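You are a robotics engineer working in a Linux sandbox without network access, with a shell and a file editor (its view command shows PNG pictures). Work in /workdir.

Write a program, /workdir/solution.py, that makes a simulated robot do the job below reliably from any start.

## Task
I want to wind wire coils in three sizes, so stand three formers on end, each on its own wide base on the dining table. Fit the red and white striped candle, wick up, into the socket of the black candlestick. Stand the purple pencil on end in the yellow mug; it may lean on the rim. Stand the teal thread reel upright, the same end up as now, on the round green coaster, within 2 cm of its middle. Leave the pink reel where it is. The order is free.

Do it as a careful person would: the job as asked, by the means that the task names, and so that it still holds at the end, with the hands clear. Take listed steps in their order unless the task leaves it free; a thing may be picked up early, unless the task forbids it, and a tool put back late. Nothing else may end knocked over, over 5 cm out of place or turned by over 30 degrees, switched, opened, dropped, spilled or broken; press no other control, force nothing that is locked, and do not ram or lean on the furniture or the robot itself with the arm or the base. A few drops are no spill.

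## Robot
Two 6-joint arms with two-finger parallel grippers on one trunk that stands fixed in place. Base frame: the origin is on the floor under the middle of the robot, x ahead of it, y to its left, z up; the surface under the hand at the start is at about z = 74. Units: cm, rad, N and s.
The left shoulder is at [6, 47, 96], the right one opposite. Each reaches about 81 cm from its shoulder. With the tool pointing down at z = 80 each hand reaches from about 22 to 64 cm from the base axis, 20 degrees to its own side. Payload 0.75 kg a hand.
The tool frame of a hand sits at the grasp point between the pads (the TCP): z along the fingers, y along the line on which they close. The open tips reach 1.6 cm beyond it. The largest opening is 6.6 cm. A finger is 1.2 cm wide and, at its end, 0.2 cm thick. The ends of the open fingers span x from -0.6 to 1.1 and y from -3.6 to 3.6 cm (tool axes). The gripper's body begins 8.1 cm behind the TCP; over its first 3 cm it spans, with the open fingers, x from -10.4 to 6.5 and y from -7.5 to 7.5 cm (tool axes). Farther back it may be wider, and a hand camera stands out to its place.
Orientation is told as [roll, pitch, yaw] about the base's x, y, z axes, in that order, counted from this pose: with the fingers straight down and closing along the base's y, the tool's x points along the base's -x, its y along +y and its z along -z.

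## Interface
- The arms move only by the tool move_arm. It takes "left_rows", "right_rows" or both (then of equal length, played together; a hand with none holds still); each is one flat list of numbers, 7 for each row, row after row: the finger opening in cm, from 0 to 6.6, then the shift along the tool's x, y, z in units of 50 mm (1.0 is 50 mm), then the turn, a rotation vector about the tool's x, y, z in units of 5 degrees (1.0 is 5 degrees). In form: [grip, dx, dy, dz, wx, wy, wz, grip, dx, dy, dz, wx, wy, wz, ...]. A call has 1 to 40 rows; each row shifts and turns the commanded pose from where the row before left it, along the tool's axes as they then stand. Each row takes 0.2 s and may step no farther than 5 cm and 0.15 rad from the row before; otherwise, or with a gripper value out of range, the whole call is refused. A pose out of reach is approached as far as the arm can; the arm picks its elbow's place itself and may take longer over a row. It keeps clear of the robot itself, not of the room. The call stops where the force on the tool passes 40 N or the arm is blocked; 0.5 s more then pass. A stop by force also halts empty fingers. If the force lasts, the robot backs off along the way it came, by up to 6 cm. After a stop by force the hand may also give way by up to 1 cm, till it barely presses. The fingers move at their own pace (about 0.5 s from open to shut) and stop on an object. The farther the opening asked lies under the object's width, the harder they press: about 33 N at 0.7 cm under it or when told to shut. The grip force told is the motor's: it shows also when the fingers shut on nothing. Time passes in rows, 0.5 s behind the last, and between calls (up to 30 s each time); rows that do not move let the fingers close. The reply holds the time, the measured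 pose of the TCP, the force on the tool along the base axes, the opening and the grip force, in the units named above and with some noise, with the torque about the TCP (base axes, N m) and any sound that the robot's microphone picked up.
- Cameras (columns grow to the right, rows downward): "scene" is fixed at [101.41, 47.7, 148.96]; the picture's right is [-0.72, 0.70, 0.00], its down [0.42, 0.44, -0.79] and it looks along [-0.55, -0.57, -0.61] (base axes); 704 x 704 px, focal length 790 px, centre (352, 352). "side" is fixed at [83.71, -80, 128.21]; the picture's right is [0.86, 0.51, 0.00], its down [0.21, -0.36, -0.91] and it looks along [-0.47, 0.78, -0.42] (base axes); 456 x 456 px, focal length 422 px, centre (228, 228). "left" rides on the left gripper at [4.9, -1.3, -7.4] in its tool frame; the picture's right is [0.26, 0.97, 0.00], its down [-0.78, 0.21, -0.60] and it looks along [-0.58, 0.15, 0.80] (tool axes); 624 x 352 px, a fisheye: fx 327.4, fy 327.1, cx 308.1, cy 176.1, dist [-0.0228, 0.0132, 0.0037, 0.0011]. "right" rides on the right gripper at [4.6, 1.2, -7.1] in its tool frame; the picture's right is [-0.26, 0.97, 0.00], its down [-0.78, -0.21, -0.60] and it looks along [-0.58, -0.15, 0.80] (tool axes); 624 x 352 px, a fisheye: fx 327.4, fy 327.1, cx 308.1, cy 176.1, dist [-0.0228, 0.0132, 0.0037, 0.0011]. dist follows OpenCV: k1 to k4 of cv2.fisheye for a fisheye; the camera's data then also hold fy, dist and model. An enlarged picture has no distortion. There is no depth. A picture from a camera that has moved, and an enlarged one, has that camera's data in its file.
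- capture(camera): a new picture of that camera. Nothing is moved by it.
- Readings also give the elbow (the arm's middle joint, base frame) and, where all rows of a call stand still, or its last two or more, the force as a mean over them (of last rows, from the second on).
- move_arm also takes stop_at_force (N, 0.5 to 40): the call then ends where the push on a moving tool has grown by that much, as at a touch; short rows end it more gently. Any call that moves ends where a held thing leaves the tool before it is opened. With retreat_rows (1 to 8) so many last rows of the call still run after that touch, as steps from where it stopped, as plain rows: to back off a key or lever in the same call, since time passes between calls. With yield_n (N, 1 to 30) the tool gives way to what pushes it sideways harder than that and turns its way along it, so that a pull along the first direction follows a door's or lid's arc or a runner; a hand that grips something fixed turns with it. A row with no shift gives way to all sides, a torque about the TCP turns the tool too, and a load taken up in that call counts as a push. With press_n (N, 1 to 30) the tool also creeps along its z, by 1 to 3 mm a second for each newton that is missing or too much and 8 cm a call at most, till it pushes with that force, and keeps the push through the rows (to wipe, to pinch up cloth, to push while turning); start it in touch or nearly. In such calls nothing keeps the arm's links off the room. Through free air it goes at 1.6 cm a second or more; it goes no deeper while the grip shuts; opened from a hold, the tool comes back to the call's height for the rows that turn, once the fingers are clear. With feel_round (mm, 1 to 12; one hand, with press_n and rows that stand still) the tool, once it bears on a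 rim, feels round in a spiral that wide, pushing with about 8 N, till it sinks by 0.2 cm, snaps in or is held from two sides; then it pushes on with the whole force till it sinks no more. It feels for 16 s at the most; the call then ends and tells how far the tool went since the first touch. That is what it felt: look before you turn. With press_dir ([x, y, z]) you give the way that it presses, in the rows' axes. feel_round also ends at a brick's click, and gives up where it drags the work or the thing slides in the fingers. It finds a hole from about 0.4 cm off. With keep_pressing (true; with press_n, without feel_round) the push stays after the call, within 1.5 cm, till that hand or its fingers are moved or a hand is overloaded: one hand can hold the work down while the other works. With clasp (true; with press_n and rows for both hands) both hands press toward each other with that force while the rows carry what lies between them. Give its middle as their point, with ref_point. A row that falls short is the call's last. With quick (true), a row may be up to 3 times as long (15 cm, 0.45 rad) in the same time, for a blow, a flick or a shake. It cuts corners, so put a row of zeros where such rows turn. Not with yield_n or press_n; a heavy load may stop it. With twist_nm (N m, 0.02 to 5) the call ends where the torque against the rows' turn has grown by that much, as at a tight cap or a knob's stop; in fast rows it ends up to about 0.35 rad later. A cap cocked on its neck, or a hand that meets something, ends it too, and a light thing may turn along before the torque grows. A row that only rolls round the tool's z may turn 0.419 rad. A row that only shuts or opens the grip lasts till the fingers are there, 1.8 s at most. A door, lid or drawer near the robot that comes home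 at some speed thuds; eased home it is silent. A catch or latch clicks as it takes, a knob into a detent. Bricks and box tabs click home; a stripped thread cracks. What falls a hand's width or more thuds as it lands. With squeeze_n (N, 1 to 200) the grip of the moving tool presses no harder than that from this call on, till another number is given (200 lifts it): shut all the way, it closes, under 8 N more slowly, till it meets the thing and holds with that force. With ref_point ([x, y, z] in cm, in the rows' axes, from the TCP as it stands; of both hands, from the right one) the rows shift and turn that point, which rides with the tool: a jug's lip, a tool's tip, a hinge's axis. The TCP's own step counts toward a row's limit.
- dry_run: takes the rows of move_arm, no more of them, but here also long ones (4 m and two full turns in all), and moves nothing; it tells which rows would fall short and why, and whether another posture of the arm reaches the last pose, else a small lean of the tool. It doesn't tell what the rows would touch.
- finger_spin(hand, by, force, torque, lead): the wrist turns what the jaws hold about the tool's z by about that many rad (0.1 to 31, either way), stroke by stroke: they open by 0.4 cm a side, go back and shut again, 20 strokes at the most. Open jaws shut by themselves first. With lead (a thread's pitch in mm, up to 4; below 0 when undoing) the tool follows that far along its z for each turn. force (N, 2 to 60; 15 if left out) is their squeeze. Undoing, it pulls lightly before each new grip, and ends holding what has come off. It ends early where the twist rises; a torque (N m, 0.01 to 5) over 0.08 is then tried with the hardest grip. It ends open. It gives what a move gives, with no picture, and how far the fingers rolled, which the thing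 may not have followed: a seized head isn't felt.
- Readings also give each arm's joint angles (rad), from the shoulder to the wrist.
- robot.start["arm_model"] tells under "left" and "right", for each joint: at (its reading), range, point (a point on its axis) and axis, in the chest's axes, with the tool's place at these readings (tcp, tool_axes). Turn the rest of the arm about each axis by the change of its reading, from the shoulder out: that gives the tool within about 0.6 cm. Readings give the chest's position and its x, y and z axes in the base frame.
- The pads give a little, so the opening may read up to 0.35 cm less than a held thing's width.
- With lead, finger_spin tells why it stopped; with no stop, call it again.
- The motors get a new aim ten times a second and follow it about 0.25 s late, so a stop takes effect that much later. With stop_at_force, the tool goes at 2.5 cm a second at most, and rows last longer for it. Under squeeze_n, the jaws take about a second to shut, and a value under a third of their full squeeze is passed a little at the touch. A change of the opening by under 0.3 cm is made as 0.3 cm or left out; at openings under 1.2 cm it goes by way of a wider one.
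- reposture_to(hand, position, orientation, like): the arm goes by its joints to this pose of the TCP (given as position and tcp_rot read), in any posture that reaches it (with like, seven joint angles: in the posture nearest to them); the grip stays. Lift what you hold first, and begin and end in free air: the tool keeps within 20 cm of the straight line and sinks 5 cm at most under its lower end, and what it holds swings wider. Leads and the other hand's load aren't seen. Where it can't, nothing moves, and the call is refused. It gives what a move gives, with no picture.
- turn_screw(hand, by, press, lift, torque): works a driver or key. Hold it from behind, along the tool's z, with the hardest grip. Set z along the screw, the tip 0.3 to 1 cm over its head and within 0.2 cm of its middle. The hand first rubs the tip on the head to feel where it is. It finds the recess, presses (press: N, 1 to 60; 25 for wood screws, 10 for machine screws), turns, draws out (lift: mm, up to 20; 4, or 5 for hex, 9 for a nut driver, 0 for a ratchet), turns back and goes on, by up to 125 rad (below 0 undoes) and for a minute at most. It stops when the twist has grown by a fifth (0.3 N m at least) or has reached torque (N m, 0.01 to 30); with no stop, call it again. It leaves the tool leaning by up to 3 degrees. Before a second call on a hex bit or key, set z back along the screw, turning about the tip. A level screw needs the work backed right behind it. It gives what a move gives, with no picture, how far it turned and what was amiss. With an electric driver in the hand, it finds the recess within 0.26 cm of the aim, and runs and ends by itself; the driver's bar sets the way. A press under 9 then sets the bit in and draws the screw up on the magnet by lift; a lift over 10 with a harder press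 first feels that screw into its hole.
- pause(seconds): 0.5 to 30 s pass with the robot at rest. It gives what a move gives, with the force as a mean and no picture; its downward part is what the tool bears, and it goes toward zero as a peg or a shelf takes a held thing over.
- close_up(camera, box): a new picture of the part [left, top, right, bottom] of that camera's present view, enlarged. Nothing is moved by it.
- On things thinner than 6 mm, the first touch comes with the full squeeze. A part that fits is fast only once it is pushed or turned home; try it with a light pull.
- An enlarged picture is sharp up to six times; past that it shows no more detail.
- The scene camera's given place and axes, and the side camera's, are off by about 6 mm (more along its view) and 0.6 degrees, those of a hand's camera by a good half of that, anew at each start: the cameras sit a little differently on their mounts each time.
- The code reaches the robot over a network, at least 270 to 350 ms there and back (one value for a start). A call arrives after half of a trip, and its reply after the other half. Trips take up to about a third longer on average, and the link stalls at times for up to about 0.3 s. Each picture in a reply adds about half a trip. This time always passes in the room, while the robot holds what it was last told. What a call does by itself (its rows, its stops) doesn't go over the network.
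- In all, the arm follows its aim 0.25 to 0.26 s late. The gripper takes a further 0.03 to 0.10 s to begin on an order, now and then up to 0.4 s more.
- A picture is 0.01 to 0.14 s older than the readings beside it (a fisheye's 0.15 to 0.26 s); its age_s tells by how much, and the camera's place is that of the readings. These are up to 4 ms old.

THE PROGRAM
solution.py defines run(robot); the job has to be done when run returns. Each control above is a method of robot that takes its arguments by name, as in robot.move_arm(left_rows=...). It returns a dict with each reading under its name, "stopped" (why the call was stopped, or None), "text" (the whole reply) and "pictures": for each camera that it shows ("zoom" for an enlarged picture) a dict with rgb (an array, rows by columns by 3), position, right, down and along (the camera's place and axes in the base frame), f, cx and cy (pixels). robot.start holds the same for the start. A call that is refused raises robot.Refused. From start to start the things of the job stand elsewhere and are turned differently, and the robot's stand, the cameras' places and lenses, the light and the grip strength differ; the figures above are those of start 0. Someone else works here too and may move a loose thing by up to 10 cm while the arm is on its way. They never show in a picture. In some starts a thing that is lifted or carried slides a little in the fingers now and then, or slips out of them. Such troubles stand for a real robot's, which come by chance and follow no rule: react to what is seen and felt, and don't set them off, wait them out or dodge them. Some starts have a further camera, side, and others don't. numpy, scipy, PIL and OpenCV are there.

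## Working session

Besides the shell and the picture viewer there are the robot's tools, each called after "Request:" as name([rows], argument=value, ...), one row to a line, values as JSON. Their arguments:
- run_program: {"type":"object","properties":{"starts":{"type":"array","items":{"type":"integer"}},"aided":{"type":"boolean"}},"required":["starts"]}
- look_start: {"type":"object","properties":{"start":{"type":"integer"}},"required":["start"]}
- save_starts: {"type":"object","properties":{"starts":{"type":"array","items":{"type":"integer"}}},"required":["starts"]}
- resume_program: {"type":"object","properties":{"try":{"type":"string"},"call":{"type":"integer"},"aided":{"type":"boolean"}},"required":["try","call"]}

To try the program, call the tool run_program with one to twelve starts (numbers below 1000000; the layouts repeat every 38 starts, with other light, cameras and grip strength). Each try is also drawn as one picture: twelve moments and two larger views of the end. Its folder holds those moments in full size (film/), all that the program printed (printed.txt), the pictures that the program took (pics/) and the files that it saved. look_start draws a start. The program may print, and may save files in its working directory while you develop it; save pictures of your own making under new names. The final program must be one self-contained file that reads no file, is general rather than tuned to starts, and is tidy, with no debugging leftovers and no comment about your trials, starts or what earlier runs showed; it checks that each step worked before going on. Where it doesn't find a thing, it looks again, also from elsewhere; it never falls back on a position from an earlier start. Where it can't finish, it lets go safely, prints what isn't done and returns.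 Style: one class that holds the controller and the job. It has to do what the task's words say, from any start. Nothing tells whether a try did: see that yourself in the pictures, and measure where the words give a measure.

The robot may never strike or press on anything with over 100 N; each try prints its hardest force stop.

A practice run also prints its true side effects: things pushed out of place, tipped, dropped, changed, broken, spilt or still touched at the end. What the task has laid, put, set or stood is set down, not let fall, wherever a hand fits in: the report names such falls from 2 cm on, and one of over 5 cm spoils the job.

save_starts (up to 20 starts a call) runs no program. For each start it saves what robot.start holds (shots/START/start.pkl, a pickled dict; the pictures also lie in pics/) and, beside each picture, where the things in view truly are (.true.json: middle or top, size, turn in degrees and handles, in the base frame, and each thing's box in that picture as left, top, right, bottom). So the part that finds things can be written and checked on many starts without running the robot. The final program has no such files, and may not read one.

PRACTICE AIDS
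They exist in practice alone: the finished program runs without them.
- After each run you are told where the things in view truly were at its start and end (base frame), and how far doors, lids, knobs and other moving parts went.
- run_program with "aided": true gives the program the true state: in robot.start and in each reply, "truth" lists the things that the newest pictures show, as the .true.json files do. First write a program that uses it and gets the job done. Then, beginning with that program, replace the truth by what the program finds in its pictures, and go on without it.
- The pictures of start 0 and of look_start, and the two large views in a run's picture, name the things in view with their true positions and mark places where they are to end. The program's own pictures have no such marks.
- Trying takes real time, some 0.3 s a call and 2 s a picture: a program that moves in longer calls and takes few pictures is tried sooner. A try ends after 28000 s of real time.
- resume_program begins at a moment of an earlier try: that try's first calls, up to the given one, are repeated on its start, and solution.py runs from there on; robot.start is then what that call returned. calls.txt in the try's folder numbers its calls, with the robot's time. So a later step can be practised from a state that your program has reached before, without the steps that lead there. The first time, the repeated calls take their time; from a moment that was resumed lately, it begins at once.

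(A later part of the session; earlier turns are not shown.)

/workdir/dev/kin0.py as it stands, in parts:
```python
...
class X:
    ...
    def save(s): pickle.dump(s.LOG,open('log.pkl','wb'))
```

View /workdir/out/ends_0.png

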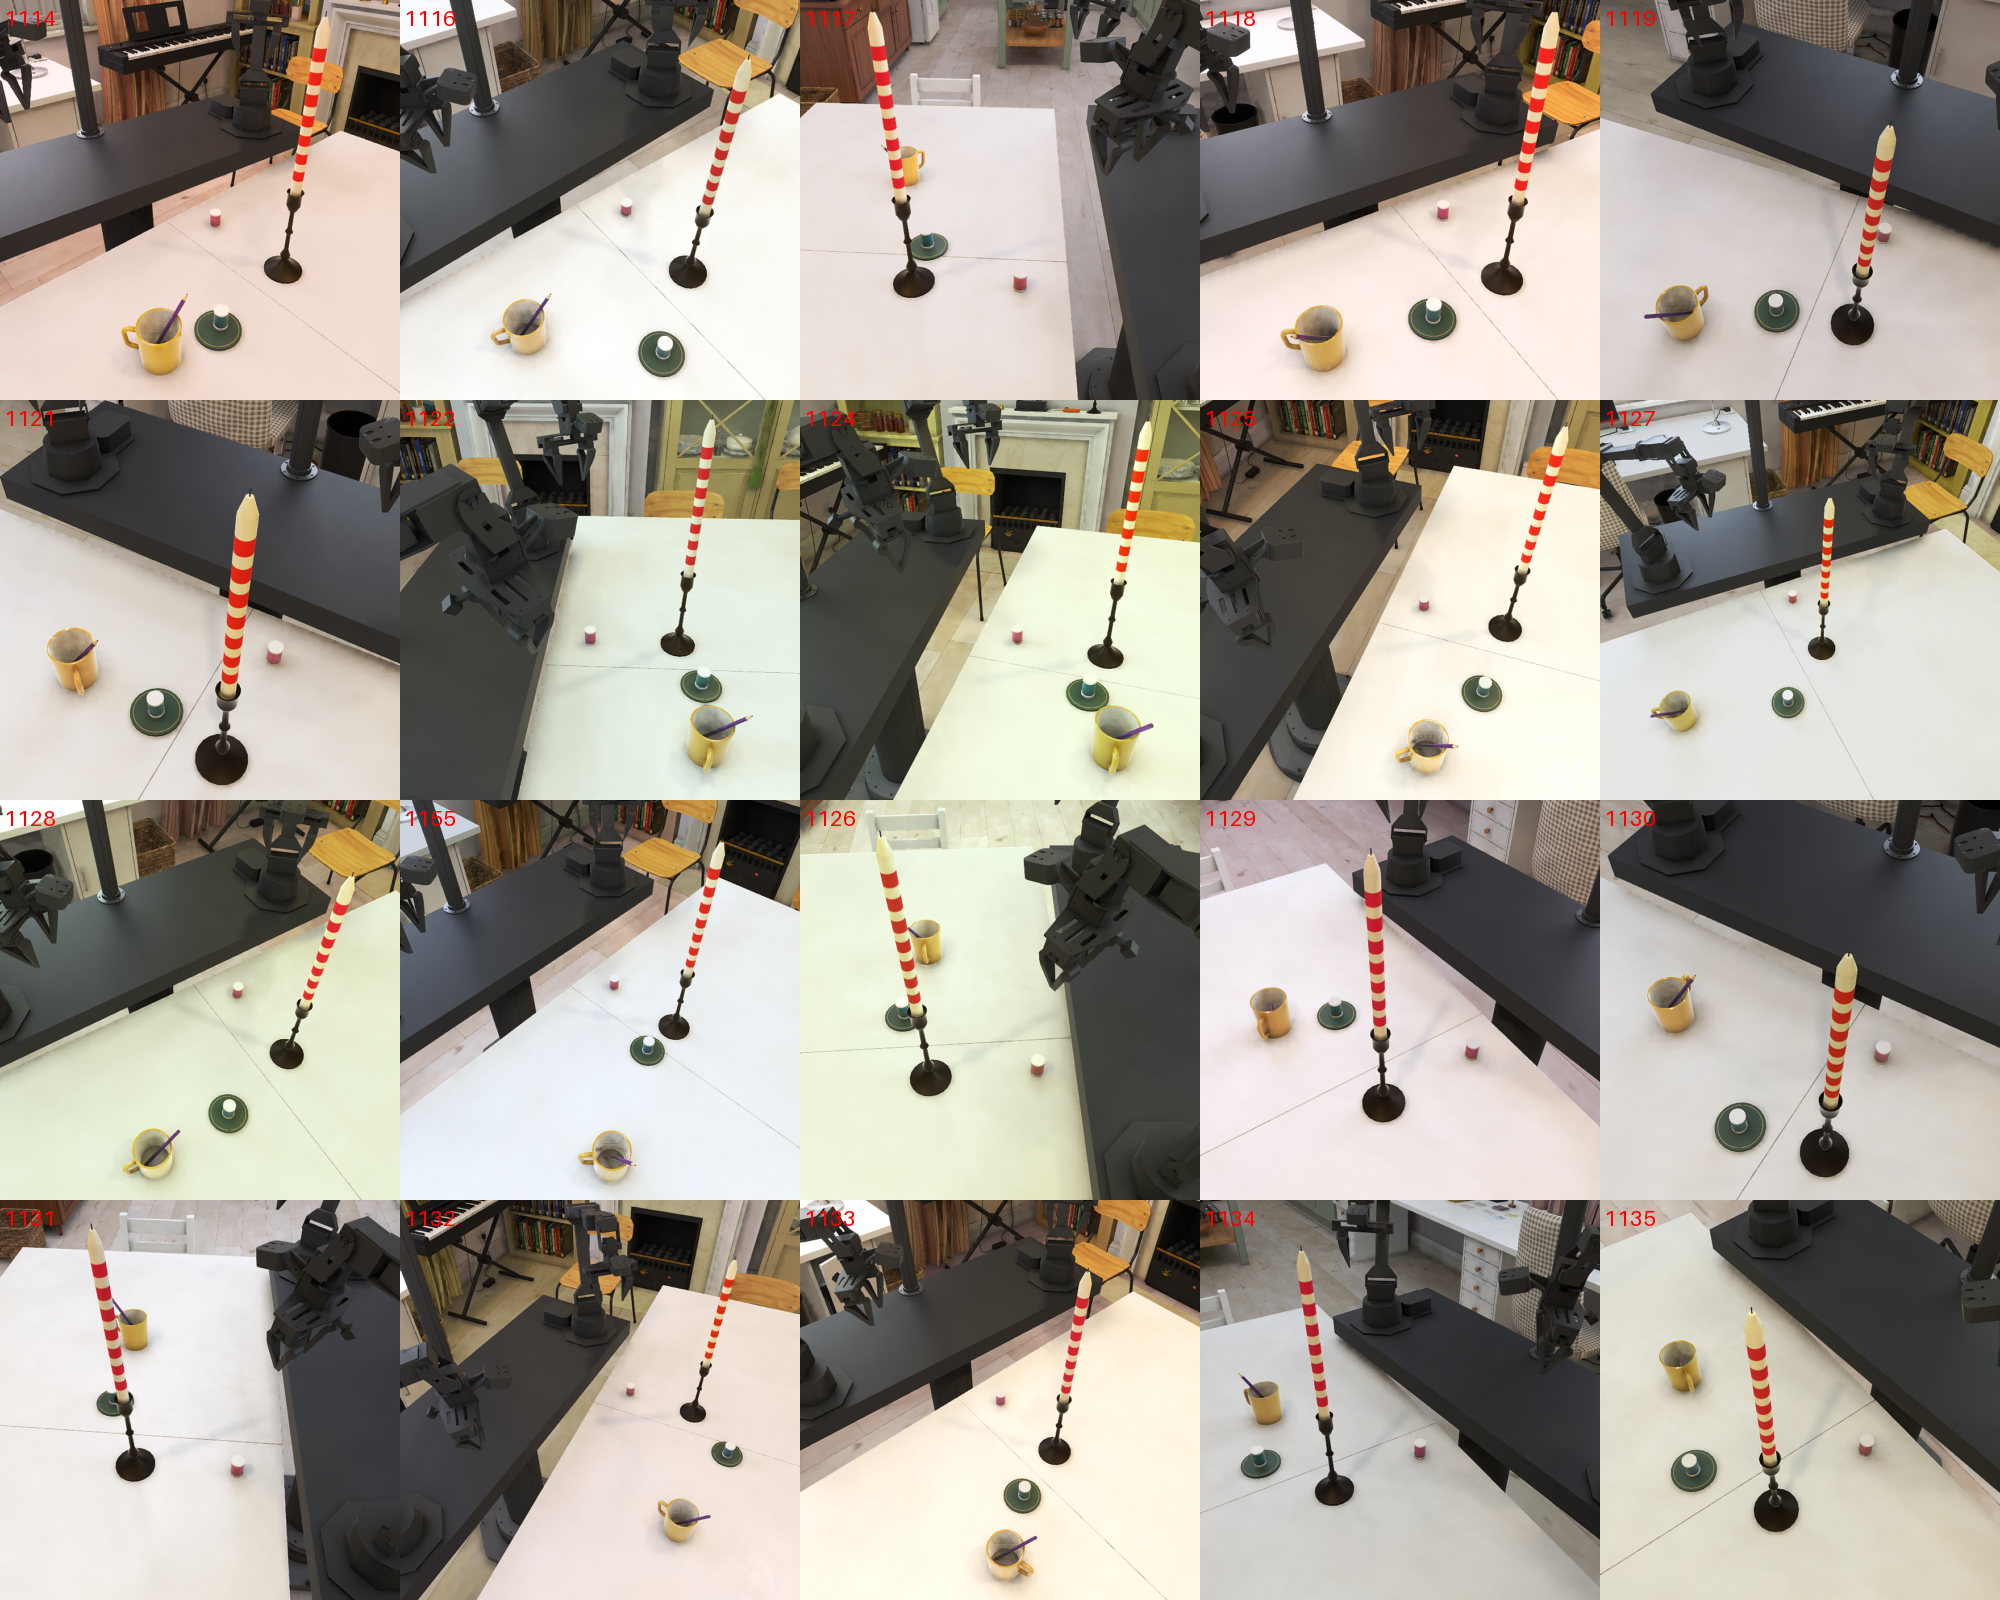

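View /workdir/out/ends_1.png

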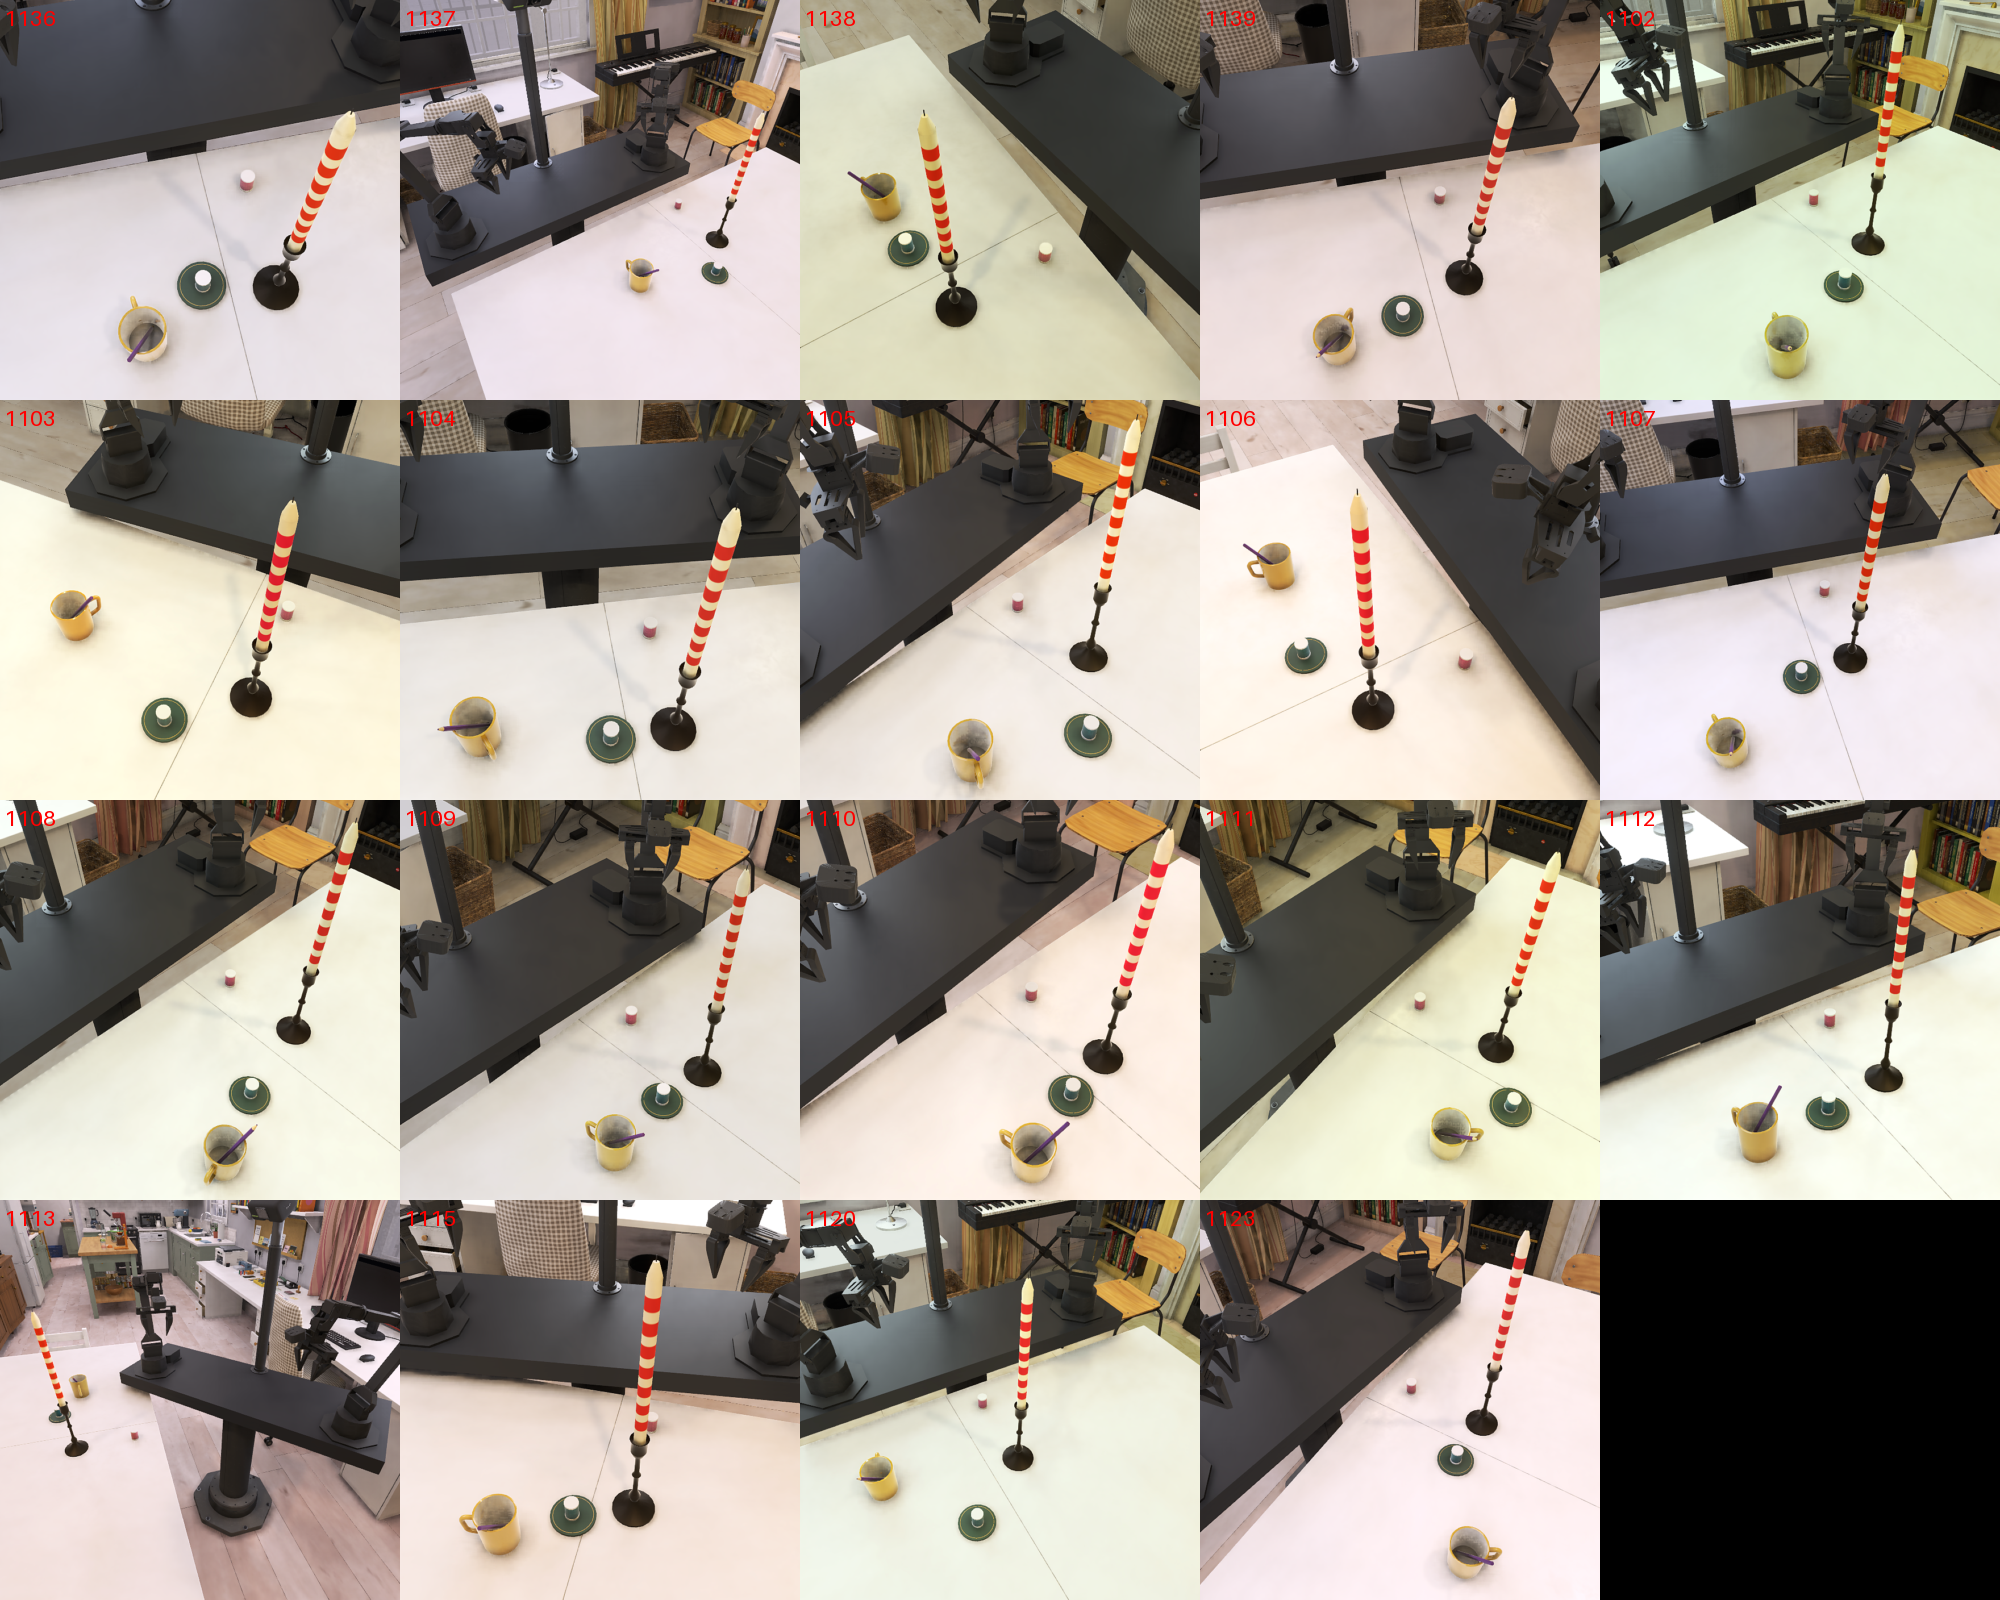

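```bash
cd /workdir && python -c "
from PIL import Image, ImageDraw
S=[('020_start1133',(85,89,94)),('021_start1105',(82,87,92)),('021_start1107',(85,91,96))]
sheet=Image.new('RGB',(1500,1500))
for r,(d,ns) in enumerate(S):
    for c,n in enumerate(ns):
        i=Image.open(f'runs/{d}/pics/{n:03d}_scene.png').convert('RGB'); i.thumbnail((500,500)); ImageDraw.Draw(i).text((4,4),f'{d[-4:]} {n}',fill=(255,0,0),font_size=22)
        sheet.paste(i,(c*500,r*500))
sheet.save('out/a.png')
"; cat runs/019_*/printed.txt runs/02[012]_*/printed.txt | sort | uniq -c; ls runs/019_*/pics/000_side.png runs/02[012]_*/pics/000_side.png | wc -l; grep -n -i "DEV$\|truth\|open(\|pickle\|print(" solution.py; grep -c "^class " solution.py; cmp solution.py runs/022_start1123/solution.py && echo "tested version"
```

```text
     39 All three stand in place.
      5 Trouble: the candle has slipped out of the fingers.
      1 Trouble: the pencil has slipped out of the fingers.
      3 Trouble: the pencil is not as it was.
39
1433:            print(f'Trouble: {trouble}.')
1460:        print(f'Not in place: {", ".join(undone)}.' if undone else 'All three stand in place.')
1
tested version
```

View /workdir/out/a.png

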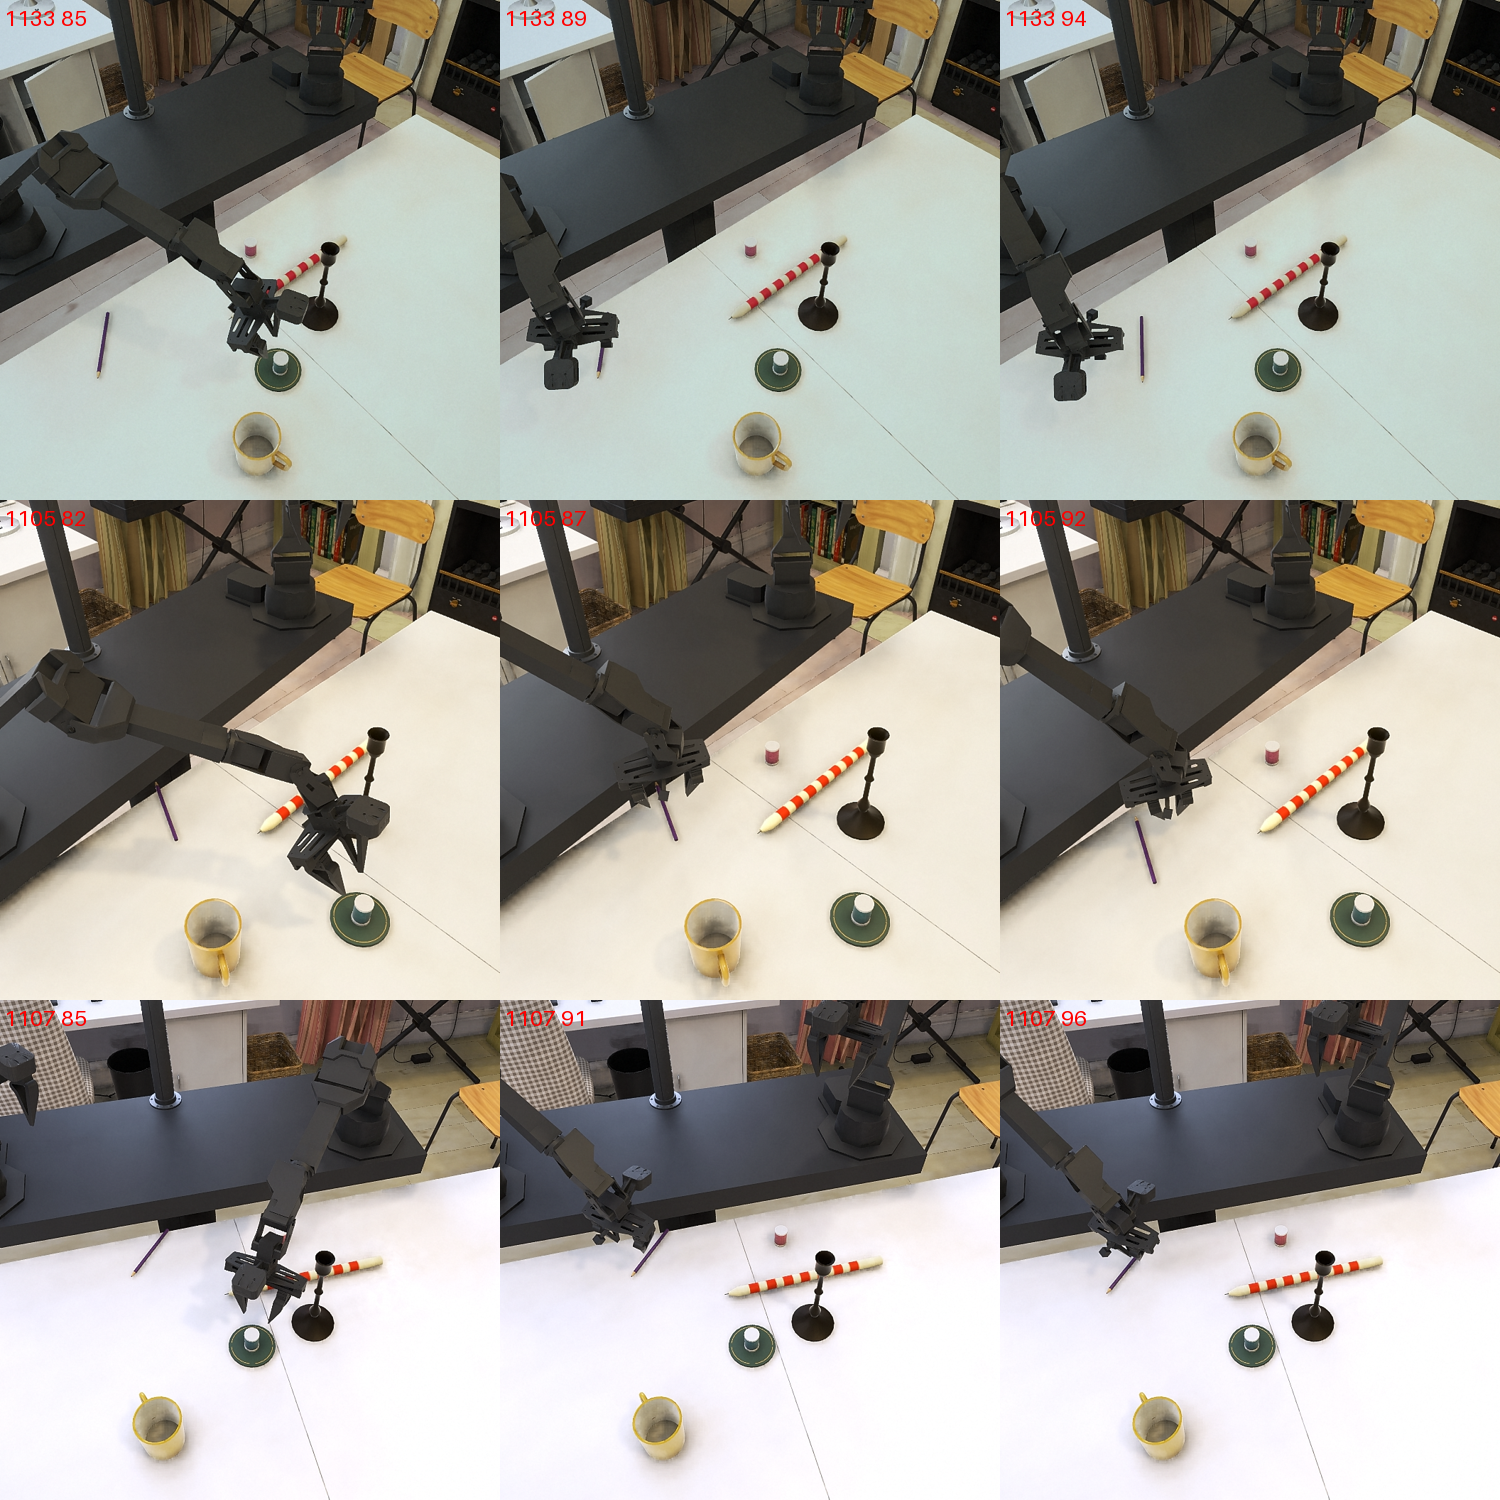

